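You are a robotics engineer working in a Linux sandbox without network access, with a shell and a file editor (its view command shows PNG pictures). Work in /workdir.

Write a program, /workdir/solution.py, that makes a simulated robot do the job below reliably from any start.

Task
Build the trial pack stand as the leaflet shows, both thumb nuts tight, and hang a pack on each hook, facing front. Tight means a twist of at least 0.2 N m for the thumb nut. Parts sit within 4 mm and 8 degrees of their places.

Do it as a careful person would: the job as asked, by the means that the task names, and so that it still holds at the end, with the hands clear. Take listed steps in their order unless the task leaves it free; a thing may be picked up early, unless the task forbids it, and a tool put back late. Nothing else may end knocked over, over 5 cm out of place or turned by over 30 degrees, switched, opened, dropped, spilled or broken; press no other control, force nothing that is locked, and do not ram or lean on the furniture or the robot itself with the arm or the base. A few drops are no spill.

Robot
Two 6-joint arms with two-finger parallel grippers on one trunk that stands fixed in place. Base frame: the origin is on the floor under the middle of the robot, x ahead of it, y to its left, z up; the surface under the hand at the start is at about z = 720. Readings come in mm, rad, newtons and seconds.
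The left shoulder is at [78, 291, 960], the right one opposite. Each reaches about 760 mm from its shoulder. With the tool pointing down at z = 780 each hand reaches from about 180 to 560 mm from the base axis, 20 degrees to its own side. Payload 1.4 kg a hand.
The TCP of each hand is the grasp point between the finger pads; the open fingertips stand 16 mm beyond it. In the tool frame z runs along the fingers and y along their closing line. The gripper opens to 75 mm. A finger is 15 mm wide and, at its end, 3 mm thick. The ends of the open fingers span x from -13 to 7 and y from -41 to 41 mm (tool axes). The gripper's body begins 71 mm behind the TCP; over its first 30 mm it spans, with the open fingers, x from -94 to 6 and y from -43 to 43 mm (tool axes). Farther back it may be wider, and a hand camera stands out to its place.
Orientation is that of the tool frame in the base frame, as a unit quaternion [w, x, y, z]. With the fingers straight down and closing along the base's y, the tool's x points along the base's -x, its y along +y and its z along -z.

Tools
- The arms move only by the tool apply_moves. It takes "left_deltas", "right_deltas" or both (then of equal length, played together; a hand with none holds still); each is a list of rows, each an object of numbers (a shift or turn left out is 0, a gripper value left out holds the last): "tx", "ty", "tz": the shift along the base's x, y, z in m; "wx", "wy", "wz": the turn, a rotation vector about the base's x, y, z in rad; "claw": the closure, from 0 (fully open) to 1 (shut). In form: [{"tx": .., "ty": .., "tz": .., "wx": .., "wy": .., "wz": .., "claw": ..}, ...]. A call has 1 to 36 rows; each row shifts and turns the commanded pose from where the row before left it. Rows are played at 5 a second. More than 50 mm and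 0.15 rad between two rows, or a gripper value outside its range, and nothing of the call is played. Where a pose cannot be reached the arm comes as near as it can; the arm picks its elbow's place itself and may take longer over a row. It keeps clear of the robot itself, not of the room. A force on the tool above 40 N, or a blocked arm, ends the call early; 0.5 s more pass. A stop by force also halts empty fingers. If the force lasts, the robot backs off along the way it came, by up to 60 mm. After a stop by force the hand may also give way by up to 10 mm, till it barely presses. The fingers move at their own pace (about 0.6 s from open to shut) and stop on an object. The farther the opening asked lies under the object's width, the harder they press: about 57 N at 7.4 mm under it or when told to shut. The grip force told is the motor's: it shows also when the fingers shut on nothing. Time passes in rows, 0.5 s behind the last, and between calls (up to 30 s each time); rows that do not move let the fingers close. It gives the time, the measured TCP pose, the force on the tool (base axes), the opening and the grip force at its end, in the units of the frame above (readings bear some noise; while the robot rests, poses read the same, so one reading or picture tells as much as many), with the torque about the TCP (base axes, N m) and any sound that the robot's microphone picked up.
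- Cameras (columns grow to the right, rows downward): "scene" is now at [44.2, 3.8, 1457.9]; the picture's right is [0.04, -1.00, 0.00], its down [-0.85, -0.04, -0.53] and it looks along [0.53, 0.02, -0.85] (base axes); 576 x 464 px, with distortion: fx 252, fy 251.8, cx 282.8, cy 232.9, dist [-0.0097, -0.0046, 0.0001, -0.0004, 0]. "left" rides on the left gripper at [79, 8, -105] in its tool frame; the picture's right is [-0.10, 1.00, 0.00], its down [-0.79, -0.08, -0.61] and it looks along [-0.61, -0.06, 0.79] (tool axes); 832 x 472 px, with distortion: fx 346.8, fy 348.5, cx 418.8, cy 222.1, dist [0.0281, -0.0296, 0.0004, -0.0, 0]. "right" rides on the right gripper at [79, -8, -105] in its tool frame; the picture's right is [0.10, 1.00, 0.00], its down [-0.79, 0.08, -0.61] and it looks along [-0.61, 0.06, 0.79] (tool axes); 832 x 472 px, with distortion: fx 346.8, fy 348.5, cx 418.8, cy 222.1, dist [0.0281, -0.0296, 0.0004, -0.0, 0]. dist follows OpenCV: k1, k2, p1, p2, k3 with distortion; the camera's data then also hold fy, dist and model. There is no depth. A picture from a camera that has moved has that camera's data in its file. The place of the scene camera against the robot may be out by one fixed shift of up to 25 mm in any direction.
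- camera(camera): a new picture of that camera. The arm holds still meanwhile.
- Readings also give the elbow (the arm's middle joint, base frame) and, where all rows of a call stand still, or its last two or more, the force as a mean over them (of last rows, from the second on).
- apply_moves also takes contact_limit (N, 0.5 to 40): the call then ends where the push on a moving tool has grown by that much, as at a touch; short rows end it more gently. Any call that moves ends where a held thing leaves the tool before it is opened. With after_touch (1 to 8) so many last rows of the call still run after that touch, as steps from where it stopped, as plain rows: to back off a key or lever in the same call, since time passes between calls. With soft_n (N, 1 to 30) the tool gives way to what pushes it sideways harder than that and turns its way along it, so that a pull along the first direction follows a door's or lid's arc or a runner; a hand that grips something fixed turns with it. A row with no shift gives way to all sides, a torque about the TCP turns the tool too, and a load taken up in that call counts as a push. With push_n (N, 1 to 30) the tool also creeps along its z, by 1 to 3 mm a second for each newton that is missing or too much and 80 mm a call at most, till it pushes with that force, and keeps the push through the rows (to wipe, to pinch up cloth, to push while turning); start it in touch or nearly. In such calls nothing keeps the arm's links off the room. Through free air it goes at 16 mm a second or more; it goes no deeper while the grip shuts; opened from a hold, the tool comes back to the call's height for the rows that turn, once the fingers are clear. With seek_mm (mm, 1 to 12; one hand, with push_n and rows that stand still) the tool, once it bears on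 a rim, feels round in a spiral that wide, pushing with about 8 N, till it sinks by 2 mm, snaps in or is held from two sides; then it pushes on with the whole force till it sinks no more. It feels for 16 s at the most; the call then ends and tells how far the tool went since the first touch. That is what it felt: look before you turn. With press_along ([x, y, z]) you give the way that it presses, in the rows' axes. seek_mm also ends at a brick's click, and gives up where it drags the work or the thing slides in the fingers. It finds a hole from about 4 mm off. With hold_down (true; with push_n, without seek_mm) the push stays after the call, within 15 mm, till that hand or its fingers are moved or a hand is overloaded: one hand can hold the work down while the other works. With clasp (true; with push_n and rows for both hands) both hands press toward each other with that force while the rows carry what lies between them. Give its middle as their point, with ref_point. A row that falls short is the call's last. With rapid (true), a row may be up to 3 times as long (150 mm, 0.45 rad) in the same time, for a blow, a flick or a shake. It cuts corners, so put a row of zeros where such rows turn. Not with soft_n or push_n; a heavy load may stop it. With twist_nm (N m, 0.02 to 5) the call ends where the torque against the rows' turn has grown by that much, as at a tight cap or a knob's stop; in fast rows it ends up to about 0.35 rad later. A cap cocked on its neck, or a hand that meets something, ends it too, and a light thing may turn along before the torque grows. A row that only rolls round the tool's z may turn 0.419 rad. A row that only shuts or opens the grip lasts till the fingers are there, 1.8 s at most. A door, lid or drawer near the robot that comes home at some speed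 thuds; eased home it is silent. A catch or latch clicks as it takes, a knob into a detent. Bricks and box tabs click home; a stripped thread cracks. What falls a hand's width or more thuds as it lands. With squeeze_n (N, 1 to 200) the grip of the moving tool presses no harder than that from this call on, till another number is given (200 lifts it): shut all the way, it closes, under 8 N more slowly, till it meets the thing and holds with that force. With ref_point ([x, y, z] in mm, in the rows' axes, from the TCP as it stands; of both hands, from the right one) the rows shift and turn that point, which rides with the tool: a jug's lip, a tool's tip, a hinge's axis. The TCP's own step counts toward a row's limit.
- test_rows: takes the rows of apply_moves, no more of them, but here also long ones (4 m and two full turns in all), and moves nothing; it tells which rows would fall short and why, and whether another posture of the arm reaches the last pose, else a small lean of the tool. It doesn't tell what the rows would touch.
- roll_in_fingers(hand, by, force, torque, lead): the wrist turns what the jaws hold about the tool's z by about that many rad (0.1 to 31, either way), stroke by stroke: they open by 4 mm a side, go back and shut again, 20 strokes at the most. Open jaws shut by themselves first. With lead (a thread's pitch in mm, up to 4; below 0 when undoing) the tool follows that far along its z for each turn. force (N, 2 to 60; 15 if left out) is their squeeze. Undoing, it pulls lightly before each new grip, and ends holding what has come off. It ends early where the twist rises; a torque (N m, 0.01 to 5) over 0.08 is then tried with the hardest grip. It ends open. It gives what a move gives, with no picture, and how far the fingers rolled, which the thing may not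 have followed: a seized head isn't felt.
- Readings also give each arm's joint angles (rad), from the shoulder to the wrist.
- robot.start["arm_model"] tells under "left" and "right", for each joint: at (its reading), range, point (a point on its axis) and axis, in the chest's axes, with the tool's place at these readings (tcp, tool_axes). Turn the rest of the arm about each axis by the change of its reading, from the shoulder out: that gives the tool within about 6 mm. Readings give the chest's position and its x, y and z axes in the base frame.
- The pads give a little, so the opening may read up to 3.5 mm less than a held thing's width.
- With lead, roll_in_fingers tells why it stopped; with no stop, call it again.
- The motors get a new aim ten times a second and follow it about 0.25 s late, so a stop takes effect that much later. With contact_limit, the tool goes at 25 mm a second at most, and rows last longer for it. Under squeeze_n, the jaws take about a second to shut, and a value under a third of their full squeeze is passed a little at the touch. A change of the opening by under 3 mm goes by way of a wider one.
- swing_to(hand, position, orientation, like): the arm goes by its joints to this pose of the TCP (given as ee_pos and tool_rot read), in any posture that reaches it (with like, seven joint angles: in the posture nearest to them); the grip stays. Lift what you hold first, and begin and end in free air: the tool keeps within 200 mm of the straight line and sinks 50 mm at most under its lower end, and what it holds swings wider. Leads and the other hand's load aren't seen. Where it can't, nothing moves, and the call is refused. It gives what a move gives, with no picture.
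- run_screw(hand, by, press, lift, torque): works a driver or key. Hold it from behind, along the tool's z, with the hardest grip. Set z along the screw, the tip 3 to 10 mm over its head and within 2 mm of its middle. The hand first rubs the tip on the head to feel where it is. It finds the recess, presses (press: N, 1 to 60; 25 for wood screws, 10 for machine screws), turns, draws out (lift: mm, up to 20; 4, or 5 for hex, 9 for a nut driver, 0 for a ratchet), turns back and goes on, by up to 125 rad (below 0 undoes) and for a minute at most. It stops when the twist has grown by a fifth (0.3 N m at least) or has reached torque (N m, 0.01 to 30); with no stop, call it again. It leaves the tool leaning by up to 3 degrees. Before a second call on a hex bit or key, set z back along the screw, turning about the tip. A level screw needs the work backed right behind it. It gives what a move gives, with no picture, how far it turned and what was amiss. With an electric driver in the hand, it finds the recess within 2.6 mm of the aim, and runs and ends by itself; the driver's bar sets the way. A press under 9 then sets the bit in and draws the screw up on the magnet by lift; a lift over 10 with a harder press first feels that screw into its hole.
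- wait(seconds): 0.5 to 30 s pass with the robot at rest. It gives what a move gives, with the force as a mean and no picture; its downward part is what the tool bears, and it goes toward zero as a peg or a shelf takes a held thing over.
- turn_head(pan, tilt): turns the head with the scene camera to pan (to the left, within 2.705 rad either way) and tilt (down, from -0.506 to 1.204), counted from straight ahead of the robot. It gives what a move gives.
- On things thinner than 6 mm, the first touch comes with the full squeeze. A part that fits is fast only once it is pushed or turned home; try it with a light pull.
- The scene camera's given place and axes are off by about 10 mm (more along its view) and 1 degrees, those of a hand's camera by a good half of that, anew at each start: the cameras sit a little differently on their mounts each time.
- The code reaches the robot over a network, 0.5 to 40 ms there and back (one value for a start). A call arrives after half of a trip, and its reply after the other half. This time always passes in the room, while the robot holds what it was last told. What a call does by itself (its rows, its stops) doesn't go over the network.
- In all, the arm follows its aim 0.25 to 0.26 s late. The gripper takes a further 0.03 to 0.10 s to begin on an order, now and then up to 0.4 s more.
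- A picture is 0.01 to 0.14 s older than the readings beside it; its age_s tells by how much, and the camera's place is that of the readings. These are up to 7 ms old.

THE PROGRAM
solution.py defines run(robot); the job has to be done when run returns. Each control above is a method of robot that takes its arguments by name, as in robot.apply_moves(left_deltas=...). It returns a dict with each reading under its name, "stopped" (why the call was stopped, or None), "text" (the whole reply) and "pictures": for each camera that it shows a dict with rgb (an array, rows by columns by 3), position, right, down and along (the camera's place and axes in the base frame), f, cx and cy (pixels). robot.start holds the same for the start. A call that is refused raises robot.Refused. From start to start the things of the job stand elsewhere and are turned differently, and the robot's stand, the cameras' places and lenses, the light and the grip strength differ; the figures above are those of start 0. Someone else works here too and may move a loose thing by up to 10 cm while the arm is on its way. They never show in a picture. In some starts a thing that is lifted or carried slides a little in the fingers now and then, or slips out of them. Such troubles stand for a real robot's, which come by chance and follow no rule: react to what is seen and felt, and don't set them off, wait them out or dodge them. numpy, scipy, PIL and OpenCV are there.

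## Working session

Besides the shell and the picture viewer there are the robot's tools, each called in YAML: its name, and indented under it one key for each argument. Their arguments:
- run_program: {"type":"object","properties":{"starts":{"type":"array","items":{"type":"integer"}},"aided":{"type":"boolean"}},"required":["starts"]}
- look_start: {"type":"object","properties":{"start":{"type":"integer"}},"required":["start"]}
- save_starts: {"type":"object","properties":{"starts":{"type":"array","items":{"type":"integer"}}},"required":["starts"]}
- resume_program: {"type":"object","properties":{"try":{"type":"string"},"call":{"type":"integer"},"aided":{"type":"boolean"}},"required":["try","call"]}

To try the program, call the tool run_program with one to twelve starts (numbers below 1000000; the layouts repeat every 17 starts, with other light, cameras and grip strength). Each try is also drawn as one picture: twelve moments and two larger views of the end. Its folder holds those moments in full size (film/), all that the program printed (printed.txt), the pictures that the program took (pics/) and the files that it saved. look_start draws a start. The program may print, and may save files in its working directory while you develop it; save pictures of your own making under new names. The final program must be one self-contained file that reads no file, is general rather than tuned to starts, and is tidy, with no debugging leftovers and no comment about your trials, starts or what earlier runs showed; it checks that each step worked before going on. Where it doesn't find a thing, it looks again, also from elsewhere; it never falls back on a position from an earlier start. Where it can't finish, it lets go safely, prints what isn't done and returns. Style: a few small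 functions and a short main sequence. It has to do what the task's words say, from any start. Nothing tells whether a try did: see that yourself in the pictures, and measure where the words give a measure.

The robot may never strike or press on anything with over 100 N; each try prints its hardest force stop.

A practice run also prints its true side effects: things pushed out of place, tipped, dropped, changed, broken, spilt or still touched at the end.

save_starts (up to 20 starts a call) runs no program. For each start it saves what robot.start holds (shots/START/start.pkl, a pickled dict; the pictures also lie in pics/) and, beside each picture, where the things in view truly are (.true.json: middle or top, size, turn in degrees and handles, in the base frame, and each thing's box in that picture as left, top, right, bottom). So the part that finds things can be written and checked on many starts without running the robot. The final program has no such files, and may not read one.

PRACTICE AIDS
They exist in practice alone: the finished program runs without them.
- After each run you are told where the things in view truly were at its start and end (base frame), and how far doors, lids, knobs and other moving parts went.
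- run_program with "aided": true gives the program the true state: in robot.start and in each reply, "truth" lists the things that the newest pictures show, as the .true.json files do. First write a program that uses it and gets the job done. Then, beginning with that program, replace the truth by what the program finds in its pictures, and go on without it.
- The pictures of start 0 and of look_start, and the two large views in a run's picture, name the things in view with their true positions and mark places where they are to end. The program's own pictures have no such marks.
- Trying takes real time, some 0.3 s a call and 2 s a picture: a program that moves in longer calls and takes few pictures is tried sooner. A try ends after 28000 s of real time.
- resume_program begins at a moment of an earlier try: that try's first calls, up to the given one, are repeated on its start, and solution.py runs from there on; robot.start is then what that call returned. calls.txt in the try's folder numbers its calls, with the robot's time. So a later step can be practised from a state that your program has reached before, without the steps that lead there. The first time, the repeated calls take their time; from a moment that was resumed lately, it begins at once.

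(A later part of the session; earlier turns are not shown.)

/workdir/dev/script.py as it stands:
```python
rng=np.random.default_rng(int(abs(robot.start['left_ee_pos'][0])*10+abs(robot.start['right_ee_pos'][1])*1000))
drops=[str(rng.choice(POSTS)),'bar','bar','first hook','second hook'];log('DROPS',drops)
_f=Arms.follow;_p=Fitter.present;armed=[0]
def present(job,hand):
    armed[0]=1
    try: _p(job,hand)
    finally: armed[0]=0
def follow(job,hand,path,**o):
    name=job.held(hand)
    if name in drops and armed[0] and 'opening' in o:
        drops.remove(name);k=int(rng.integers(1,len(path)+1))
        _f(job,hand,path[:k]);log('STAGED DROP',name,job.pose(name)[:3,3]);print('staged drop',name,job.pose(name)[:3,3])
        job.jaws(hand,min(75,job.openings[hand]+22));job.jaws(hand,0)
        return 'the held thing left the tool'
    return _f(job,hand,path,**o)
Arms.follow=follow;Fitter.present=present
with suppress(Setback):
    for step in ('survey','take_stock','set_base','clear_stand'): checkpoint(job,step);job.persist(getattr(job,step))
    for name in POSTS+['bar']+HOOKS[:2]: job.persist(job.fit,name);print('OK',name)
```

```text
truly, parts that move: brown carton left bottom flap turns from 90 (shut) to 0 (open) degrees: 0 at the start, 0 to 0 on the way, 0 at the end; brown carton front bottom flap turns from 90 (shut) to 0 (open) degrees: 0 at the start, 0 to 0 on the way, 0 at the end
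staged drop left post [531.6 -17.1 804.8]
Setback: the arm was stopped: the held thing left the tool.
OK left post
OK right post
staged drop bar [519.5 219.9 929.3]
Setback: the arm was stopped: the held thing left the tool.
staged drop bar [462.6 140.  924.6]
Setback: the arm was stopped: the held thing left the tool.
Setback: the fingers did not close on the bar as they should.
OK bar
staged drop first hook [430.4 334.2 938.6]
Setback: the arm was stopped: the held thing left the tool.
OK first hook
staged drop second hook [ 469.3 -141.3  853.7]
Setback: the arm was stopped: the held thing left the tool.
Setback: the second hook cannot be found.
Setback: there is no way to take the second hook to its place.
Setback: there is no way to take the second hook to its place.
Setback: there is no way to take the second hook to its place.
Setback: there is no way to take the second hook to its place.
Setback: there is no way to take the second hook to its place.
Setback: there is no way to take the second hook to its place.
calls 990 time 5035

start 112: the program ran to its end; ended at 2892 s after 1095 calls; force stops 2, the hardest at 40 N; side effects: none; picture: runs/066_start112/film.png
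truly, at the start (base frame, mm): stand base middle [446.0, 56.0, 739.0], turned 76.0 degrees; stand post middle [389.0, -181.0, 809.0], turned -104.0 degrees; stand post middle [370.0, -259.0, 809.0], turned -104.0 degrees; crossbar middle [268.0, 68.0, 731.0], turned -89.0 degrees; display hook middle [301.0, -147.0, 755.0], turned -104.0 degrees; vitamin d pack middle [352.0, 393.0, 767.0], turned -40.0 degrees; display hook middle [289.0, -197.0, 755.0], turned -104.0 degrees; probiotic pack middle [184.0, 240.0, 767.0], turned -118.0 degrees; display hook middle [276.0, -248.0, 755.0], turned -104.0 degrees; melatonin pack middle [433.0, 268.0, 767.0], turned -106.0 degrees; thumb nut middle [318.0, 160.0, 728.0], turned -170.0 degrees; thumb nut middle [197.0, -55.0, 728.0], turned 65.0 degrees; parts holder middle [322.0, -205.0, 742.0], turned -104.0 degrees; ginkgo bottle middle [355.0, -390.0, 761.0], turned -90.0 degrees; biotin bottle middle [255.0, -390.0, 758.0], turned -105.0 degrees; leaflet middle [678.0, 64.0, 853.0], turned -89.0 degrees
truly, at the end (base frame, mm): stand base middle [400.0, 42.0, 739.0], turned -94.0 degrees; stand post middle [437.0, 162.0, 807.0], turned 86.0 degrees; stand post middle [420.0, -80.0, 807.0], turned -94.0 degrees; crossbar middle [374.0, 35.0, 855.0], turned -68.0 degrees; display hook middle [301.0, -147.0, 755.0], turned -104.0 degrees; vitamin d pack middle [352.0, 393.0, 767.0], turned -40.0 degrees; display hook middle [289.0, -197.0, 755.0], turned -104.0 degrees; probiotic pack middle [256.0, 279.0, 767.0], turned -171.0 degrees; display hook middle [276.0, -248.0, 755.0], turned -104.0 degrees; melatonin pack middle [433.0, 268.0, 767.0], turned -106.0 degrees; thumb nut middle [294.0, 335.0, 728.0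], turned 121.0 degrees; thumb nut middle [197.0, -55.0, 728.0], turned 65.0 degrees; parts holder middle [321.0, -205.0, 742.0], turned -104.0 degrees; ginkgo bottle middle [355.0, -390.0, 761.0], turned -90.0 degrees; biotin bottle middle [255.0, -390.0, 758.0], turned -105.0 degrees; address label middle [530.0, -435.0, 795.0], turned -90.0 degrees
truly, parts that move: brown carton left bottom flap turns from 90 (shut) to 0 (open) degrees: 0 at the start, 0 to 0 on the way, 0 at the end
staged drop left post [414.4 -86.  840.9]
Setback: the arm was stopped: the held thing left the tool.
Setback: the arm was stopped: stopped in row 1 (left hand): the held thing left the tool; the commanded pose is now the measured one.
Setback: the left post is not where it was.
Setback: the arm was stopped: stopped in row 1 (left hand): the force on the tool passed its limit at 40 N (the readings are from after the stop); the commanded pose is now the measured one.
OK left post
OK right post
Setback: the bar has slipped out of the hand.
Setback: the arm was stopped: stopped in row 2 (left hand): the held thing left the tool; the commanded pose is now the measured one.
staged drop bar [ 409.8   39.7 1099.4]
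Setback: the arm was stopped: the held thing left the tool.
Setback: the bar cannot be found.
Setback: the bar cannot be found.
Setback: the bar cannot be found.
Setback: there is no way to take the bar to its place.
Setback: the bar cannot be found.
calls 1095 time 6943

start 114: the program ran to its end; ended at 3284 s after 1229 calls; force stops 0; side effects: none; picture: runs/066_start114/film.png
truly, at the start (base frame, mm): stand base middle [554.0, 92.0, 739.0], turned -66.0 degrees; stand post middle [541.0, -153.0, 809.0], turned -103.0 degrees; stand post middle [523.0, -231.0, 809.0], turned -103.0 degrees; crossbar middle [388.0, 80.0, 731.0], turned 96.0 degrees; display hook middle [453.0, -120.0, 755.0], turned -103.0 degrees; vitamin d pack middle [510.0, 364.0, 767.0], turned 80.0 degrees; display hook middle [441.0, -171.0, 755.0], turned -103.0 degrees; probiotic pack middle [307.0, 201.0, 767.0], turned -69.0 degrees; display hook middle [429.0, -222.0, 755.0], turned -103.0 degrees; melatonin pack middle [466.0, 297.0, 767.0], turned 2.0 degrees; thumb nut middle [397.0, 263.0, 728.0], turned 102.0 degrees; thumb nut middle [324.0, -33.0, 728.0], turned 104.0 degrees; magnesium bottle middle [325.0, -475.0, 764.0], turned -80.0 degrees; biotin bottle middle [355.0, -390.0, 758.0], turned -105.0 degrees; turmeric bottle middle [415.0, -475.0, 763.0], turned -65.0 degrees; ginkgo bottle middle [455.0, -390.0, 761.0], turned -90.0 degrees
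truly, at the end (base frame, mm): stand base middle [406.0, 87.0, 739.0], turned -105.0 degrees; stand post middle [466.0, 197.0, 807.0], turned 165.0 degrees; stand post middle [405.0, -39.0, 807.0], turned -15.0 degrees; crossbar middle [583.0, 54.0, 729.0], turned 77.0 degrees; display hook middle [453.0, -120.0, 755.0], turned -103.0 degrees; display hook middle [441.0, -171.0, 755.0], turned -103.0 degrees; probiotic pack middle [434.0, 286.0, 767.0], turned -80.0 degrees; display hook middle [429.0, -222.0, 755.0], turned -103.0 degrees; melatonin pack middle [556.0, 296.0, 767.0], turned -22.0 degrees; thumb nut middle [415.0, 346.0, 728.0], turned -113.0 degrees; thumb nut middle [353.0, -274.0, 728.0], turned 116.0 degrees; parts holder middle [474.0, -179.0, 742.0], turned -103.0 degrees; leaflet middle [803.0, 16.0, 853.0], turned -94.0 degrees; magnesium bottle middle [325.0, -475.0, 764.0], turned -80.0 degrees; biotin bottle middle [355.0, -390.0, 758.0], turned -105.0 degrees; brown carton left bottom flap middle [345.0, -630.0, 728.0], turned to 0.0 degrees (shut 90.0, open 0.0)
truly, parts that move: brown carton left bottom flap turns from 90 (shut) to 0 (open) degrees: 0 at the start, 0 to 0 on the way, 0 at the end
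staged drop left post [ 540.5 -111.6  825.3]
Setback: the arm was stopped: the held thing left the tool.
OK left post
OK right post
staged drop bar [ 545.7 -200.6  839.6]
Setback: the arm was stopped: the held thing left the tool.
Setback: the bar cannot be found.
Setback: the bar cannot be found.
Setback: the bar cannot be found.
Setback: there is no way to take the bar to its place.
Setback: the fingers did not close on the bar as they should.
Setback: the bar cannot be gripped as it has to be.
Setback: the bar is not where it was.
calls 1229 time 7395

start 115: the program ran to its end; ended at 2169 s after 1008 calls; force stops 0; side effects: hooks hook on the floor; picture: runs/066_start115/film.png
truly, at the start (base frame, mm): stand base middle [553.0, 88.0, 739.0], turned -114.0 degrees; stand post middle [651.0, -196.0, 809.0], turned -104.0 degrees; stand post middle [632.0, -274.0, 809.0], turned -104.0 degrees; crossbar middle [397.0, 107.0, 731.0], turned -92.0 degrees; display hook middle [563.0, -163.0, 755.0], turned -104.0 degrees; vitamin d pack middle [507.0, 368.0, 767.0], turned -83.0 degrees; display hook middle [551.0, -213.0, 755.0], turned -104.0 degrees; probiotic pack middle [305.0, 268.0, 767.0], turned -114.0 degrees; display hook middle [538.0, -264.0, 755.0], turned -104.0 degrees; melatonin pack middle [354.0, 247.0, 767.0], turned -79.0 degrees; thumb nut middle [306.0, 36.0, 728.0], turned 60.0 degrees; thumb nut middle [297.0, -110.0, 728.0], turned 154.0 degrees; magnesium bottle middle [325.0, -475.0, 764.0], turned -80.0 degrees; biotin bottle middle [355.0, -390.0, 758.0], turned -105.0 degrees; turmeric bottle middle [415.0, -475.0, 763.0], turned -65.0 degrees; ginkgo bottle middle [455.0, -390.0, 761.0], turned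 -90.0 degrees
truly, at the end (base frame, mm): stand base middle [412.0, 6.0, 739.0], turned -90.0 degrees; stand post middle [442.0, 128.0, 807.0], turned 0.0 degrees; stand post middle [442.0, -116.0, 807.0], turned -90.0 degrees; crossbar middle [442.0, 6.0, 869.0], turned -90.0 degrees; display hook middle [413.0, 81.0, 868.0], turned -90.0 degrees; vitamin d pack middle [507.0, 368.0, 767.0], turned -83.0 degrees; probiotic pack middle [305.0, 268.0, 767.0], turned -114.0 degrees; display hook middle [537.0, -264.0, 755.0], turned -103.0 degrees; melatonin pack middle [354.0, 247.0, 767.0], turned -79.0 degrees; thumb nut middle [306.0, 36.0, 728.0], turned 60.0 degrees; thumb nut middle [297.0, -110.0, 728.0], turned 154.0 degrees; leaflet middle [816.0, 103.0, 853.0], turned -93.0 degrees; magnesium bottle middle [325.0, -475.0, 764.0], turned -80.0 degrees; biotin bottle middle [355.0, -390.0, 758.0], turned -105.0 degrees; brown carton left bottom flap middle [345.0, -630.0, 728.0], turned to 0.0 degrees (shut 90.0, open 0.0); turmeric bottle middle [415.0, -475.0, 763.0], turned -65.0 degrees
truly, parts that move: brown carton left bottom flap turns from 90 (shut) to 0 (open) degrees: 0 at the start, 0 to 0 on the way, 0 at the end; brown carton front bottom flap turns from 90 (shut) to 0 (open) degrees: 0 at the start, 0 to 0 on the way, 0 at the end
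staged drop left post [439.6 125.7 822.6]
Setback: the arm was stopped: the held thing left the tool.
OK left post
OK right post
staged drop bar [521.  269.3 778. ]
Setback: the arm was stopped: the held thing left the tool.
staged drop bar [528.7 231.4 798.4]
Setback: the arm was stopped: the held thing left the tool.
OK bar
staged drop first hook [ 584.9 -149.2  829. ]
Setback: the arm was stopped: the held thing left the tool.
OK first hook
staged drop second hook [ 537.9 -120.4  946.4]
Setback: the arm was stopped: the held thing left the tool.
Setback: the second hook cannot be found.
Setback: the second hook cannot be found.
Setback: the second hook cannot be found.
Setback: the second hook cannot be found.
Setback: the second hook cannot be found.
Setback: there is no way to take the second hook to its place.
Setback: there is no way to take the second hook to its place.
calls 1008 time 4813

start 118: the program ran to its end; ended at 1031 s after 540 calls; force stops 0; side effects: none; picture: runs/066_start118/film.png
truly, at the start (base frame, mm): stand base middle [491.0, 66.0, 739.0], turned -116.0 degrees; stand post middle [525.0, -186.0, 809.0], turned -104.0 degrees; stand post middle [506.0, -263.0, 809.0], turned -104.0 degrees; crossbar middle [323.0, 79.0, 731.0], turned -84.0 degrees; display hook middle [437.0, -152.0, 755.0], turned -104.0 degrees; vitamin d pack middle [396.0, 267.0, 767.0], turned 40.0 degrees; display hook middle [425.0, -202.0, 755.0], turned -104.0 degrees; probiotic pack middle [328.0, 263.0, 767.0], turned -104.0 degrees; display hook middle [412.0, -253.0, 755.0], turned -104.0 degrees; melatonin pack middle [498.0, 278.0, 767.0], turned -78.0 degrees; thumb nut middle [268.0, 158.0, 728.0], turned 10.0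 degrees; thumb nut middle [265.0, 27.0, 728.0], turned 4.0 degrees; turmeric bottle middle [365.0, -475.0, 763.0], turned -65.0 degrees; magnesium bottle middle [275.0, -475.0, 764.0], turned -80.0 degrees; cranberry bottle middle [455.0, -475.0, 762.0], turned -98.0 degrees; ginkgo bottle middle [405.0, -390.0, 761.0], turned -90.0 degrees
truly, at the end (base frame, mm): stand base middle [402.0, 44.0, 739.0], turned -96.0 degrees; stand post middle [445.0, 163.0, 807.0], turned -6.0 degrees; stand post middle [419.0, -80.0, 807.0], turned -97.0 degrees; crossbar middle [432.0, 42.0, 870.0], turned -96.0 degrees; display hook middle [525.0, 24.0, 728.0], turned -100.0 degrees; vitamin d pack middle [396.0, 267.0, 767.0], turned 40.0 degrees; display hook middle [425.0, -202.0, 755.0], turned -104.0 degrees; probiotic pack middle [328.0, 263.0, 767.0], turned -104.0 degrees; display hook middle [412.0, -252.0, 755.0], turned -104.0 degrees; melatonin pack middle [498.0, 278.0, 767.0], turned -78.0 degrees; thumb nut middle [268.0, 158.0, 728.0], turned 10.0 degrees; thumb nut middle [265.0, 27.0, 728.0], turned 4.0 degrees; magnesium bottle middle [275.0, -475.0, 764.0], turned -80.0 degrees; biotin bottle middle [305.0, -390.0, 758.0], turned -105.0 degrees; turmeric bottle middle [365.0, -475.0, 763.0], turned -65.0 degrees; brown carton left bottom flap middle [295.0, -630.0, 728.0], turned to 0.0 degrees (shut 90.0, open 0.0)
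truly, parts that move: brown carton left bottom flap turns from 90 (shut) to 0 (open) degrees: 0 at the start, 0 to 0 on the way, 0 at the end
Setback: the bar has slipped out of the hand.
Setback: the arm was stopped: stopped in row 2 (left hand): the held thing left the tool; the commanded pose is now the measured one.
OK left post
staged drop right post [ 490.4 -213.   829.1]
Setback: the arm was stopped: the held thing left the tool.
OK right post
staged drop bar [479.7 342.5 883.9]
Setback: the arm was stopped: the held thing left the tool.
staged drop bar [443.9  56.2 960.8]
Setback: the arm was stopped: the held thing left the tool.
OK bar
staged drop first hook [465.7  28.9 984. ]
Setback: the arm was stopped: the held thing left the tool.
Setback: there is no way to take the first hook to its place.
Setback: there is no way to take the first hook to its place.
Setback: there is no way to take the first hook to its place.
Setback: there is no way to take the first hook to its place.
Setback: there is no way to take the first hook to its place.
Setback: there is no way to take the first hook to its place.
Setback: there is no way to take the first hook to its place.
calls 540 time 2909

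start 120: the program ran to its end; ended at 2609 s after 814 calls; force stops 0; side effects: none; picture: runs/066_start120/film.png
truly, at the start (base frame, mm): stand base middle [441.0, 55.0, 739.0], turned -96.0 degrees; stand post middle [397.0, -159.0, 809.0], turned -81.0 degrees; stand post middle [409.0, -238.0, 809.0], turned -81.0 degrees; crossbar middle [321.0, 71.0, 731.0], turned -85.0 degrees; display hook middle [302.0, -161.0, 755.0], turned -81.0 degrees; vitamin d pack middle [367.0, 353.0, 767.0], turned -5.0 degrees; display hook middle [310.0, -213.0, 755.0], turned -81.0 degrees; probiotic pack middle [234.0, 228.0, 767.0], turned 134.0 degrees; display hook middle [318.0, -264.0, 755.0], turned -81.0 degrees; melatonin pack middle [387.0, 253.0, 767.0], turned -55.0 degrees; thumb nut middle [209.0, 96.0, 728.0], turned 34.0 degrees; thumb nut middle [207.0, -23.0, 728.0], turned -116.0 degrees; parts holder middle [344.0, -208.0, 742.0], turned -81.0 degrees; leaflet middle [649.0, 83.0, 853.0], turned -89.0 degrees; biotin bottle middle [255.0, -390.0, 758.0], turned -105.0 degrees; ginkgo bottle middle [355.0, -390.0, 761.0], turned -90.0 degrees
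truly, at the end (base frame, mm): stand base middle [399.0, 41.0, 739.0], turned -93.0 degrees; stand post middle [436.0, 161.0, 807.0], turned 86.0 degrees; stand post middle [423.0, -82.0, 807.0], turned -93.0 degrees; crossbar middle [365.0, 22.0, 739.0], turned -95.0 degrees; display hook middle [302.0, -161.0, 755.0], turned -81.0 degrees; vitamin d pack middle [367.0, 353.0, 767.0], turned -5.0 degrees; display hook middle [310.0, -213.0, 755.0], turned -81.0 degrees; probiotic pack middle [234.0, 228.0, 767.0], turned 134.0 degrees; display hook middle [318.0, -264.0, 755.0], turned -81.0 degrees; melatonin pack middle [387.0, 253.0, 767.0], turned -55.0 degrees; thumb nut middle [209.0, 96.0, 728.0], turned 34.0 degrees; thumb nut middle [207.0, -23.0, 728.0], turned -116.0 degrees; magnesium bottle middle [225.0, -475.0, 764.0], turned -80.0 degrees; biotin bottle middle [255.0, -390.0, 758.0], turned -105.0 degrees; turmeric bottle middle [315.0, -475.0, 763.0], turned -65.0 degrees; brown carton left bottom flap middle [245.0, -630.0, 728.0], turned to 0.0 degrees (shut 90.0, open 0.0)
truly, parts that move: brown carton left bottom flap turns from 90 (shut) to 0 (open) degrees: 0 at the start, 0 to 0 on the way, 0 at the end
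staged drop left post [448.9  81.5 822.9]
Setback: the arm was stopped: the held thing left the tool.
OK left post
OK right post
staged drop bar [365.5  20.8 923.8]
Setback: the arm was stopped: the held thing left the tool.
Setback: the bar cannot be found.
Setback: the bar cannot be found.
Setback: the bar cannot be found.
Setback: the bar cannot be found.
Setback: the bar cannot be found.
Setback: the bar cannot be found.
Setback: the bar cannot be found.
calls 814 time 6847
```

```bash
cp /workdir/dev/bak/solution_061.py /workdir/solution.py; cd /workdir/dev; wc /workdir/solution.py; ls bak | tail -20; ls runs | tail -30; diff -r bak/src_061 src | head -400
```

```text
  2554  16014 132175 /workdir/solution.py
solution_061.py
src_045
src_048
src_049
src_051
src_055
src_058
src_060
src_061
src_064
src_066
src_0840
src_0940
src_1030
src_1200
src_1300
src_1345
diff -r bak/src_061/b_shapes.py src/b_shapes.py
68a69,71
>     def centroid(self):
>         return np.average([hull.mean(0) for hull in self.hulls], 0, [ConvexHull(hull).volume for hull in self.hulls])
> 
diff -r bak/src_061/e_parts.py src/e_parts.py
12a13,16
>     def skew_cost(self, skew):
>         """Only across a narrow side do the jaws turn a part into line with them."""
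>         return 0 if skew is EYE else 4 if self.width < 15 else np.inf
> 
28c32
<     wedged: how it can stick in a gap. height: that of a body which looks much the same upside down."""
---
>     wedged: how it can stick on an edge. height: that of a body which looks much the same upside down."""
56a61
>         yield Grip((along, 0, 16), rz(yaw), 6, pitch, 12, 6, False, 14)
77a83,86
>     for roll, pitch, side in product((90, 270), (45, 60, 75, 90, 105, 120, 135), (-1, 1)):
>         yield Grip((4 * side, 0, -9.5), rx(roll), 24, pitch * side, 13, 6, False, 14)
>     for yaw, pitch, side in product((0, 180), (135, 150, 165, 180), (-1, 1)):
>         yield Grip(apply(rz(yaw), (0, 0, -10)), rz(yaw), 12.6, pitch * side, 15, 6, False)
110c119
<             leans=[rx(16), rx(-16), ry(22), ry(-22)])
---
>             leans=[rx(16), rx(-16), ry(22), ry(-22)], wedged=[rx(42)])
diff -r bak/src_061/f_sight.py src/f_sight.py
5c5
< SEEN, GOOD, BORNE_OUT = 0.48, 0.62, 0.025
---
> SEEN, GOOD, BORNE_OUT = 0.48, 0.62, 0.05
281c281
<     def resolve(self, name, views, odds):
---
>     def resolve(self, name, views, odds, least=BORNE_OUT):
285c285
<         if not trials or trials[0].support < BORNE_OUT:
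---
>         if not trials or trials[0].support < least * (len(views) - 0.5):
diff -r bak/src_061/g_arms.py src/g_arms.py
232c232,235
<         if self.meets_robot(hand, self.steps(hand, path[::-1][::1 + len(path) // 20][::-1])):
---
>         barred = lambda: self.meets_robot(hand, self.steps(hand, path[::-1][::1 + len(path) // 20][::-1]))
>         if opening and opening < self.openings[hand] - 3 and barred():
>             self.jaws(hand, opening)
>         if barred():
diff -r bak/src_061/h_look.py src/h_look.py
159c159
<         if not views or not self.resolve(name, views, odds):
---
>         if not views or not self.resolve(name, views, odds, BORNE_OUT / (1 + self.setbacks // 4)):
diff -r bak/src_061/i_plan.py src/i_plan.py
8,9c8,10
< # One move of a part: where it is to lie, the pose to let it go in, and whether that is the end of its way.
< Hop = namedtuple('Hop', 'hand grip place landing last')
---
> # One move of a part: how the jaws turn it as they shut, where it is to lie, the pose to let it go in,
> # and whether that is the end of its way.
> Hop = namedtuple('Hop', 'hand grip skew place landing last')
116c117
<     def hardship(self, name, obstacles):
---
>     def hardship(self, name, obstacles, moved=EYE, skew=EYE):
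118c119
<         grips, place, least = KINDS[name].grips, self.pose(name), np.inf
---
>         grips, place, least = KINDS[name].grips, moved @ self.pose(name) @ skew, np.inf
119a121
>             cost += grip.skew_cost(skew)
124c126
<     def hop_costs(self, name, goals, entry, keep_clear):
---
>     def hop_costs(self, name, goals, entry, keep_clear, skew):
129c131
<         places = np.swapaxes([(pose, pose) for pose in (self.pose(name), *goals)] + between_, 0, 1)
---
>         places = np.swapaxes([(pose, pose) for pose in (self.pose(name) @ skew, *goals)] + between_, 0, 1)
131c133
<         costs[0, 0] += [2.5 * self.mishaps[name, grip.pitch] for _, grip in choices]
---
>         costs[0, 0] += [2.5 * self.mishaps[name, grip.pitch] + grip.skew_cost(skew) for _, grip in choices]
139a142,148
>     def skews(self, name, obstacles):
>         """No turn and, for a part that lies where it fell, the small turns that it has room for."""
>         shape, pose = KINDS[name].shape, shift(0, 0, 7) @ self.pose(name)
>         turns = [shift(*shape.centroid()) @ turn(axis, angle) @ shift(*-shape.centroid())
>                  for axis, angle in product(range(3), (26, -26)) if self.askew(name)]
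>         return [EYE] + [skew for skew in turns if self.clearance([(shape, skew)], pose, obstacles, 2) > 0]
> 
142c151,158
<         With keep_clear the part is only put aside. The room for the hand is checked only on the cheapest ways."""
---
>         With keep_clear the part is only put aside. If need be, the jaws meet it at a slant and turn it into line."""
>         for skew in self.skews(name, self.obstacles(name, *SIDE)):
>             if hop := self.first_hop(name, goals, entry, keep_clear, skew):
>                 return hop
>         raise Hemmed(name)
> 
>     def first_hop(self, name, goals, entry, keep_clear, skew):
>         """Searches the ways of a part; the room for the hand is checked only on the cheapest ones."""
144c160
<         places, costs = self.hop_costs(name, goals, entry, keep_clear or [])
---
>         places, costs = self.hop_costs(name, goals, entry, keep_clear or [], skew)
156c172
<                 return Hop(hand, grip, *places[:, index], index <= len(goals))
---
>                 return Hop(hand, grip, skew, *places[:, index], index <= len(goals))
158c174,175
<                 costs[fresh] += self.tightness(name, hand, grip, place, obstacles + (keep_clear or []) * bool(index))
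---
>                 others = (keep_clear or []) if index else [(KINDS[name].shape, self.pose(name))] * (skew is not EYE)
>                 costs[fresh] += self.tightness(name, hand, grip, place, obstacles + others)
163a181,216
> 
>     def shoves(self, name, obstacles):
>         """Free ways along the table that take a part to or toward a place where it can be gripped, the best first."""
>         shape, pose, skews = KINDS[name].shape, self.pose(name), self.skews(name, obstacles)
>         room = lambda way: self.clearance([(shape, EYE)], shift(*way + [0, 0, 2.5]) @ pose, obstacles, 2, table=False)
>         needed = room(np.zeros(3)) - 1.5
>         ways = [apply(rz(heading), (length, 0, 0)) for heading, length in product(range(0, 360, 20), (40, 75, 110))]
>         ways = [way for way in ways if all(room(share * way) > needed for share in np.linspace(0, 1, 12))]
>         goals = [(way, min(self.hardship(name, obstacles, shift(*way), skew) for skew in skews) + norm(way) / 80
>                   + 2 * self.exposure(name, shift(*way) @ pose) + self.whims(1)[0]) for way in ways]
>         costs = [min(cost + norm(goal - way) / 4 for goal, cost in goals if norm(goal - way) < norm(goal)) for way in ways]
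>         return [ways[index] for index in np.argsort(costs) if costs[index] < np.inf]
> 
>     def finger_paths(self, name, way):
>         """Poses for shut fingers that come down behind a part, shove it along a way and draw back."""
>         shape, pose, ahead = KINDS[name].shape, self.pose(name), unit(way)
>         middle, dots = apply(pose, shape.centroid()), apply(pose, shape.dots)
>         rear = ((dots - middle) @ ahead)[abs(np.cross(dots - middle, ahead)[:, 2]) < 9].min()
>         heights = dots[:, 2].min() + np.minimum((6, 13), np.ptp(dots[:, 2]) - 2)
>         for height, pitch, spin, yaw, spare in product(heights, (0, 20, 36, 50), (0, -90, 90), range(-80, 81, 20),
>                                                        (11, 20, 32)):
>             tool = aimed_at(np.r_[middle[:2], height] + (rear - spare) * ahead, yaw, pitch, 14) @ rz(spin)
>             entry = [shift(0, 0, 0.5 * back) @ tool @ shift(0, 0, -back) for back in (40, 15, 0)]
>             if all(gap(gripper_shape(0), stage, shape, pose, 3) > 1.5 for stage in entry):
>                 stroke = [shift(*share * (way + (spare - 5) * ahead)) @ tool for share in (0.25, 0.5, 0.75, 1)]
>                 yield np.array(entry + stroke + [shift(*way + (spare - 15) * ahead) @ stage for stage in entry[::-2]])
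> 
>     def shove(self, name):
>         """The way along which to shove a part, the hand for it and the path of its fingers."""
>         obstacles, bodies = self.obstacles(name, *SIDE), [(gripper_shape(0), EYE)]
>         for way in self.shoves(name, obstacles):
>             for path, hand in product(self.finger_paths(name, way), SIDE):
>                 if self.strain(hand, path).max() < 5 and all(
>                         self.clearance(bodies, tool, obstacles, 3) > 1.5
>                         and self.arm_room(hand, self.angles_for(hand, tool), obstacles) > 6 for tool in path):
>                     return way, hand, path
diff -r bak/src_061/j_hands.py src/j_hands.py
9c9
<     def grasp(self, name, hand, grip):
---
>     def grasp(self, name, hand, grip, skew=EYE):
12c12
<         self.travel(hand, self.pose(name) @ grip.pose @ shift(0, 0, -STANDOFF), grip.opening)
---
>         self.travel(hand, self.pose(name) @ skew @ grip.pose @ shift(0, 0, -STANDOFF), grip.opening)
18c18
<             goal = self.pose(name) @ grip.pose @ shift(0, 0, -back)
---
>             goal = self.pose(name) @ skew @ grip.pose @ shift(0, 0, -back)
36,37c36,37
<     def pick_up(self, name, hand, grip):
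<         lift = self.way_out(name, self.pose(name) @ grip.pose)
---
>     def pick_up(self, name, hand, grip, skew):
>         lift = self.way_out(name, self.pose(name) @ skew @ grip.pose)
39c39
<             self.grasp(name, hand, grip)
---
>             self.grasp(name, hand, grip, skew)
44c44
<         askew = untwist(inv(pads) @ self.pose(name) @ grip.pose @ grip.centre)
---
>         askew = untwist(inv(pads) @ self.pose(name) @ skew @ grip.pose @ grip.centre)
122c122
<             self.pick_up(name, hop.hand, hop.grip)
---
>             self.pick_up(name, hop.hand, hop.grip, hop.skew)
146a147,160
>     def nudge(self, name):
>         """Shoves a part with shut fingers to where it can be gripped; it has to be found anew then."""
>         way, hand, path = self.shove(name)
>         self.park(OTHER[hand])
>         self.jaws(hand, 0)
>         self.travel(hand, path[0])
>         for tool in path[1:3]:
>             self.look(hand)
>             self.glide(hand, tool, tolerance=1.2, contact_limit=22)
>         self.place(name, 'table', shift(*way) @ self.pose(name), SHIFTED)
>         self.lose(name)
>         for tool in path[3:]:
>             self.glide(hand, tool, rounds=0, contact_limit=22)
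> 
148,149c162,165
<         """Puts aside a loose part that lies near one that cannot be taken."""
<         middle = apply(self.pose(name), KINDS[name].shape.middle)
---
>         """Frees a part that cannot be taken: a loose part near it is put aside or, if that is no help, it is shoved."""
>         if any(map(self.held, SIDE)):
>             return
>         middle, loose = apply(self.pose(name), KINDS[name].shape.middle), self.frames[name].parent == 'table'
154c170,172
<         if min(near.values(), default=np.inf) < 150 and not any(map(self.held, SIDE)):
---
>         if loose and self.hardship(name, self.obstacles(name, *SIDE, *others)) == np.inf:
>             self.nudge(name)
>         elif min(near.values(), default=np.inf) < 150:
155a174,175
>         elif loose:
>             self.nudge(name)ls: cannot access 'runs': No such file or directory
```

```bash
cd /workdir; ls; ls runs | tail -30; cat dev/lg; cmp solution.py <(cat dev/bak/src_061/*.py) && echo same; grep -n "open(\|pickle\|truth\|import \|print(" solution.py
```

```text
__pycache__
dev
pics
runs
shots
solution.py
start0
064_start106
064_start108
064_start109
064_start110
064_start111
064_start112
064_start114
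064_start115
064_start118
064_start120
065_start104
065_start105
065_start106
065_start108
065_start109
065_start110
065_start114
065_start115
066_start104
066_start105
066_start106
066_start108
066_start109
066_start110
066_start111
066_start112
066_start114
066_start115
066_start118
066_start120
#!/bin/sh
# lg RUN [from-regex]: compact log
grep -v '^    #[0-9]* apply\| on table \| on holder \|^  File\|~~\|^    [a-z]' /workdir/runs/$1*/log.txt | sed -n "/${2:-.}/,\$p" | sed 's/  */ /g; s/^[0-9]*s //; s/ camera//' | grep -v ' glide \|^ -> [0-9.]*$' | cut -c1-${3:-150}
same
8:from collections import Counter, namedtuple
9:from contextlib import suppress
10:from copy import deepcopy
11:from functools import lru_cache
12:from itertools import cycle, islice, product, takewhile
14:import cv2
15:import numpy as np
16:from numpy.linalg import inv, norm, solve
17:from scipy.spatial import ConvexHull
2382:        print(f'The {name} is tight: it bears {twist_borne:.2f} N m.')
2513:                print(f'Setback: {setback}.')
2539:        print(f'Not done: {", ".join(left_over)}.' if left_over else 'The stand is built and the packs hang on it.')
```

```bash
cd /workdir/dev; cat bak/src_061/f_sight.py | sed -n 225,330p; cat bak/src_061/h_look.py
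```

```text
    def candidates(self, view, name, odds):
        """Poses at which the picture seems to show a part, each with a score, best first. No one way of lying
        crowds out the others."""
        kind, back, screens = KINDS[name], inv(self.pose(view.camera)), self.explained(view, name)
        places, colours = self.grounds(view, name, odds)
        hints = colours[..., COLOURS.index(kind.colour)] if kind.colour else np.abs(view.edges(1.5)) > 0.4
        hints = cv2.dilate((hints & ~screens).astype(np.uint8), np.ones((7, 7), np.uint8)) > 0
        found, rests, twin = [], self.rests(name), kind.twins[len(kind.twins) // 2]
        for rest in rests:
            middles = apply(back, places[:, None] + apply(rest, kind.shape.middle) * [[1], [1.8]])
            likely = places[(view.inside(middles) & view.lookup(hints, view.project(middles))).any(1)]
            tiles, scored = (likely[:, :2] // 100) @ [1, 100], []
            for tile in np.unique(tiles):
                scored += search_tile(view, back, kind.shape, likely[tiles == tile], rest, screens, colours)
            best = distinct([(score * on_map(odds, pose[:3, 3]) ** 0.15, pose) for score, pose in scored], twin)
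            found += [(score * 0.88 ** (rank * (len(rests) > 1)), pose) for rank, (score, pose) in enumerate(best)]
        return distinct(found, twin)

    def weigh(self, name, pose, views, masks):
        """Fits a part to several pictures, beginning at a pose. Gives, for each picture, by how many its edge points
        are found rather than missing, as a share of all. Where a mask shows other things, none counts as found."""
        shape, fallen = KINDS[name].shape, name in self.fallen
        tilt = min(12, 2 + 300 / shape.radius) if fallen else 0.3
        middle = shift(*apply(pose, shape.middle))
        self.place(name, 'table', pose, spread(5, 5, 4 if fallen else 0.5, tilt, tilt, 6), middle)
        for view in views:
            fit, noise = self.fitted(view, name)
            if fit and fit.score > 0.3:
                self.absorb(name, view.camera, fit, noise)
        support = np.zeros(len(views))
        for index, (view, mask) in enumerate(zip(views, masks)):
            fit = self.fitted(view, name, spread(0.3, 0.3, 0.3, 0.2, 0.2, 0.2))[0]
            if fit and fit.score:
                votes = np.where(view.lookup(mask, fit.pixels), np.minimum(0, fit.matches - 0.35), fit.matches - 0.35)
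                support[index] = votes @ fit.weights / len(shape.points)
        return support

    def trials(self, name, views, odds):
        """Ways in which a part may lie, the one that several pictures bear out best first."""
        masks, before, trials = [self.explained(view, name) for view in views], (self.frames, self.cov), []
        flips = KINDS[name].flips if name in self.fallen else [EYE]
        guesses = [(view, pose) for view in views for _, pose in self.candidates(view, name, odds)[:5]]

        def try_out(first, pose):
            self.frames, self.cov = deepcopy(before)
            order = np.roll(np.arange(len(views)), -views.index(first))
            support = self.weigh(name, pose, [views[index] for index in order], [masks[index] for index in order])
            trials.append(Trial(support.sum() - support.max() / 2, first, self.pose(name), (self.frames, self.cov)))
            trials.sort(key=lambda trial: -trial.support)
        for guess in guesses:
            try_out(*guess)
        for trial, flip in product(trials[:3], flips):
            try_out(trial.view, trial.pose @ flip)
        self.frames, self.cov = before
        return trials

    def resolve(self, name, views, odds):
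        """Takes a part to lie as several pictures together bear out best. Tells whether they do."""
        self.forget(name)
        trials = self.trials(name, views, odds)
        if not trials or trials[0].support < BORNE_OUT:
            self.forget(name)
            return False
        self.frames, self.cov = trials[0].belief
        self.loosen(name, JOSTLED if name in self.fallen else SHIFTED)
        self.facing[name] = 0.0
        return True

    def map_room(self, view):
        """Maps how far each place is from the table's edge and from things that are not parts."""
        pixels = view.project(apply(inv(self.pose(view.camera)), GRID))
        light = np.log(cv2.GaussianBlur(view.image.mean(2), (0, 0), 0.8) + 20)
        slope = np.hypot(*np.gradient(light))
        pale = view.colours()[..., COLOURS.index('pale')]
        plain = pale & (slope < max(0.022, 4 * np.median(slope[pale])))
        own = self.silhouettes(view, self.screens(view, [])[:len(self.parts)], 7)
        free = opened(view.lookup(plain | own, pixels), 5)
        labels = cv2.connectedComponents(free, connectivity=4)[1]
        ahead = (norm(GRID[..., :2] - [380, 0], axis=2) < 300) & (free > 0)
        free = (labels == np.bincount(labels[ahead]).argmax()).astype(np.uint8)
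        table = cv2.fillConvexPoly(np.zeros_like(free), cv2.convexHull(cv2.findNonZero(free)), 1)
        clutter = opened(1 - opened(depth_in(table) * (1 - free) < 25, 9), 8) * (GRID[..., 0] > 260)
        self.inland = depth_in(table) - depth_in(1 - table)
        self.floor = depth_in(free)
        self.room = depth_in(1 - clutter) - depth_in(clutter)


# ---------------------------------------------------------------- looking for things


def alike(rays, sights):
    """A cost for lines of sight that are much like some earlier ones."""
    return sum(4 * np.maximum(0, rays @ sight - 0.6) for sight in sights)


class Eyes(Arms):
    """Takes pictures from where they tell the most, and finds the parts in them."""

    def __init__(self, robot):
        super().__init__(robot)
        self.view = self.scene = None
        self.sure, self.seen, self.missed, self.lost, self.touched = (set() for _ in range(5))
        self.absences, self.mishaps = Counter(), Counter()

    def picture(self, camera):
        self.view = View(self.robot.camera(camera=camera)['pictures'][camera], camera + ' camera' * (camera in SIDE))
        return self.view

    def calibrate(self, hand):
        """Finds how a camera sits on its hand from the outline of the fingers."""
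        view = self.picture(hand)
        self.add(view.camera, Frame(hand, inv(self.reading(hand)) @ view.told), spread(7, 7, 7, 0.6, 0.6, 0.6))
        for ahead in (330, 250, 420, 480, 290):
            for fit, noise in (self.fitted(view, hand) for _ in range(6)):
                if fit and fit.score > 0.78:
                    return self.absorb(hand, view.camera, fit, noise)
            self.travel(hand, aimed_at((ahead, 250 * SIDE[hand], 980), 0, 10))
            view = self.picture(hand)
        raise Setback('the fingers cannot be made out')

    def look(self, hand, only=KINDS):
        """Takes in a picture from a hand and gives the parts that it shows where they were expected."""
        view = self.picture(hand)
        shapes = {name: KINDS[name].shape for name in self.parts if name in only}
        away = {name: norm(apply(self.relative(name, view.camera)[0], shape.middle)) - shape.radius
                for name, shape in shapes.items()}
        scores = self.observe_all(view, [name for name in away if away[name] < 400])
        self.seen = {name for name, score in scores.items() if (score or 0) >= SEEN - 0.1 * self.askew(name)}
        self.missed = {name for name, score in scores.items() if score is not None} - self.seen
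        self.absences.update(name for name in self.missed if scores[name] < 0.3)
        self.sure -= {name for name in self.missed if self.absences[name] > 1}
        for name in self.seen:
            del self.absences[name]
            if scores[name] > GOOD - 0.04 and away[name] < 320:
                self.sure.add(name)
                self.read_face(view, name)
        return self.seen

    def read_face(self, view, name):
        """Notes how far a picture bears out, or belies, which way a part faces."""
        face, pose = KINDS[name].face, self.relative(name, view.camera)[0]
        slant = unit(inv(pose)[:3, 3]) @ face.normal if face else 0
        if abs(slant) < 0.35:
            return
        points = apply(pose @ (EYE if slant > 0 else face.flip), face.points)
        screens = self.screens(view, [name])
        if view.inside(points).all() and not any(shape.hides(back[:3, 3], apply(back, points), grown).any()
                                                 for shape, back, grown in screens):
            brightness = view.lookup(view.image, view.project(points)).mean(1).reshape(2, -1) + 1
            vote = np.sign(slant) * np.clip(np.log(face.ratio(*brightness)), -0.6, 0.6)
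            self.facing[name] = np.clip(self.facing[name] + vote, -1, 1)

    def unread(self, name):
        return bool(KINDS[name].face) and abs(self.facing[name]) < 0.2

    def heed_face(self, name):
        """Turns a part's model round if it has been seen to face the other way."""
        if self.facing[name] < 0:
            self.swap(name, KINDS[name].face.flip)
            self.facing[name] *= -1

    def viewpoints(self, hand, point, dislike, backs=(90, 150, 220), avoid=()):
        """Free poses from which a hand's camera sees a point. dislike rates the lines of sight; avoid lists
        poses that the other hand is going to take."""
        choices = np.array(list(product(range(-165, 180, 15), (-15, 0, 15, 30, 45, 60), backs)))
        tools = np.array([aimed_at(point, *choice) @ shift(0.42 * choice[2] - 35) for choice in choices])
        angles, eyes = self.joints(hand).reading_for(tools), (tools @ self.frames[hand + ' camera'].local)[:, :3, 3]
        costs = dislike(unit(point - eyes)) + choices[:, 2] / 250 + self.whims(len(tools))
        costs += 0.4 * self.strain(hand, tools) + 0.6 * angles[:, 4] ** 4
        costs += norm((angles - self.joints(hand).angles) * JOINT_REACH, axis=1) / 1000
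        bodies, obstacles = self.bodies(hand, 75), self.obstacles(hand)
        later = [(gripper_shape(round(self.openings[OTHER[hand]]) + 20), pose) for pose in avoid]
        others = [self.angles_for(OTHER[hand], pose) for pose in avoid]
        for index in np.argsort(costs)[:np.isfinite(costs).sum()]:
            ray = np.array([eyes[index], point + 28 * unit(eyes[index] - point)])
            hidden = (shape.hides(apply(inv(pose), ray[0]), apply(inv(pose), ray[1:]))[0] for shape, pose in obstacles)
            if not any(hidden) and self.room_at(hand, angles[index], bodies, obstacles + later, others) > 20:
                yield tools[index]

    def peer(self, hand, point, dislike=lambda sights: 2 * abs(sights[:, 2] + 0.8), **options):
        """Looks at a point from the best viewpoint that can be got to. Gives what is seen, or None."""
        for tool in islice(self.viewpoints(hand, np.array(point, float), dislike, **options), 3):
            with suppress(Blocked):
                self.travel(hand, tool, 75)
                return self.look(hand)

    def free_hands(self, point):
        return [hand for hand in sorted(SIDE, key=lambda hand: -SIDE[hand] * point[1]) if not self.held(hand)]

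    def come_close(self, name, sights):
        """Looks at a part from close by and unlike the earlier lines of sight, to which it adds.
        Gives what is seen, or None."""
        shape, pose = KINDS[name].shape, self.pose(name)
        point, face, steepest = apply(pose, shape.middle), pose[:3, 1] * (name in PACKS), -0.94 if name in PACKS else -1
        dislike = lambda rays: (2 * abs(rays[:, 2] + 0.75) - 3 * abs(rays @ face) + alike(rays, sights)
                                + np.where(rays[:, 2] < steepest, np.inf, 0))
        for hand in self.free_hands(point)[::-1 if len(sights) == 2 else 1]:
            self.park(OTHER[hand])
            seen = self.peer(hand, point, dislike, backs=(150, 210) if shape.radius > 100 else (90, 150, 220))
            if seen is not None:
                sights.append(unit(point - self.pose(hand + ' camera')[:3, 3]))
                return seen

    def examine(self, name, sights=()):
        """Looks at a part closely, from several sides if need be. Tells whether it is there."""
        sights = list(sights)
        self.sure.discard(name)
        for attempt in range(3):
            seen = self.come_close(name, sights)
            if seen is None or name in self.sure and not self.unread(name) or name not in seen and attempt:
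                break
        return name in self.sure

    def spot(self, view, name, odds=None):
        """Takes a part to be where a picture shows it best."""
        found = [(0, None)]
        self.forget(name)
        for score, pose in self.candidates(view, name, self.odds(name) if odds is None else odds):
            fit = self.fitted(view, name, self.suppose(name, pose))[0]
            found += [(fit.score * np.sqrt(score), pose)] if fit and fit.score >= SEEN else []
        self.forget(name)
        return len(found) > 1 and self.adopt(view, name, max(found, key=lambda entry: entry[0])[1])

    def searches(self, name, odds, head_turn):
        """Pictures to search in: from the head, and from the hands wherever the odds are best and nobody has looked."""
        for turn_ in range(12):
            if turn_ == head_turn:
                self.park(*SIDE)
                views = [self.picture('scene')] * (0 if name in HOOKS else 2)
            else:
                point = GRID.reshape(-1, 3)[cv2.GaussianBlur(odds, (0, 0), 6).argmax()]
                odds = odds * (1 - 0.7 * around(point, 70))
                hand = self.free_hands(point)[0]
                self.park(OTHER[hand])
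                views = [] if self.peer(hand, point, backs=(150, 200, 250)) is None else [self.view]
            for view in views:
                odds = odds * np.where(self.in_sight(view, name), 0.25, 1)
                yield view

    def confirm(self, name, odds):
        """Looks from three sides at where a part seems to be, and fits it to all the pictures at once."""
        sights, views = [], []
        for count in range(3):
            if self.come_close(name, sights) is not None:
                views.append(self.keep(self.view, f'view {count}'))
        if not views or not self.resolve(name, views, odds):
            return False
        for view in views:
            self.read_face(view, name)
        self.sure.add(name)
        return True

    def locate(self, name):
        """Finds a part that is not where it was thought to be, or has not been seen yet."""
        known, shape = name in self.parts, KINDS[name].shape
        odds = self.odds(name, self.pose(name)[:3, 3] if known else None)
        self.forget(name)
        self.sure.discard(name)
        self.fallen |= {name} & self.touched - set(TRAYS)
        for view in self.searches(name, odds, head_turn=int(known)):
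            if self.resolve(name, [view], odds) if name in self.fallen else self.spot(view, name, odds):
                there = around(apply(self.pose(name), shape.middle), 25 + shape.radius / 2)
                if self.examine(name) if name in TRAYS else self.confirm(name, 1.0 * (there > 0.1)):
                    return self.lost.discard(name)
                odds = odds * (1 - 0.999 * (there > 0.7))
                self.forget(name)
        raise Setback(f'the {name} cannot be found')

    def find(self, name):
        """Makes sure that a part has been seen from close by."""
        if name in self.lost or name not in self.parts or name not in self.sure and not self.examine(name):
            self.locate(name)
        if self.unread(name):
            self.examine(name)
        self.heed_face(name)

    def survey(self):
        """Finds the parts from the head, then checks them, and with them the arms, from the hands."""
        for hand in SIDE:
            self.calibrate(hand)
        self.park(*SIDE)
        self.read(self.robot.turn_head(pan=0.0, tilt=1.05))
        self.scene = self.picture('scene')
        self.put('scene', None, self.scene.told, spread(14, 14, 16, 1, 1, 1))
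        self.spot(self.scene, 'base')
        if self.spot(self.scene, 'holder'):
            self.fill_holder()
        self.map_room(self.scene)
        for name in ['bar'] + NUTS + PACKS:
            self.spot(self.scene, name)
        for hand, yaw in product(SIDE, (20, 60)):
            self.park(OTHER[hand])
            sight = apply(rz(-yaw * SIDE[hand]), (0.65, 0, -0.75))
            self.peer(hand, self.pose('base')[:3, 3] if 'base' in self.parts else (450, 0, TABLE),
                      lambda rays: -8 * rays @ sight, backs=(150, 210))
        self.map_room(self.scene)

    def take_stock(self):
        """Has every part seen from close by, and gives each hand the nut on its own side."""
        self.find('holder')
        if POSTS[0] not in self.frames:
            self.fill_holder()
        for name in ['base'] + POSTS + HOOKS + ['bar'] + NUTS + PACKS:
            self.find(name)
        self.map_room(self.scene)
        if self.pose(NUTS[0])[1, 3] < self.pose(NUTS[1])[1, 3]:
            for table in (self.frames, self.slots, self.facing):
                table[NUTS[0]], table[NUTS[1]] = table[NUTS[1]], table[NUTS[0]]

    def fill_holder(self):
        for name, seat in IN_HOLDER.items():
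            self.place(name, 'holder', self.pose('holder') @ seat, spread(1.5, 0.7, 0.4, 1, 1, 2))
```

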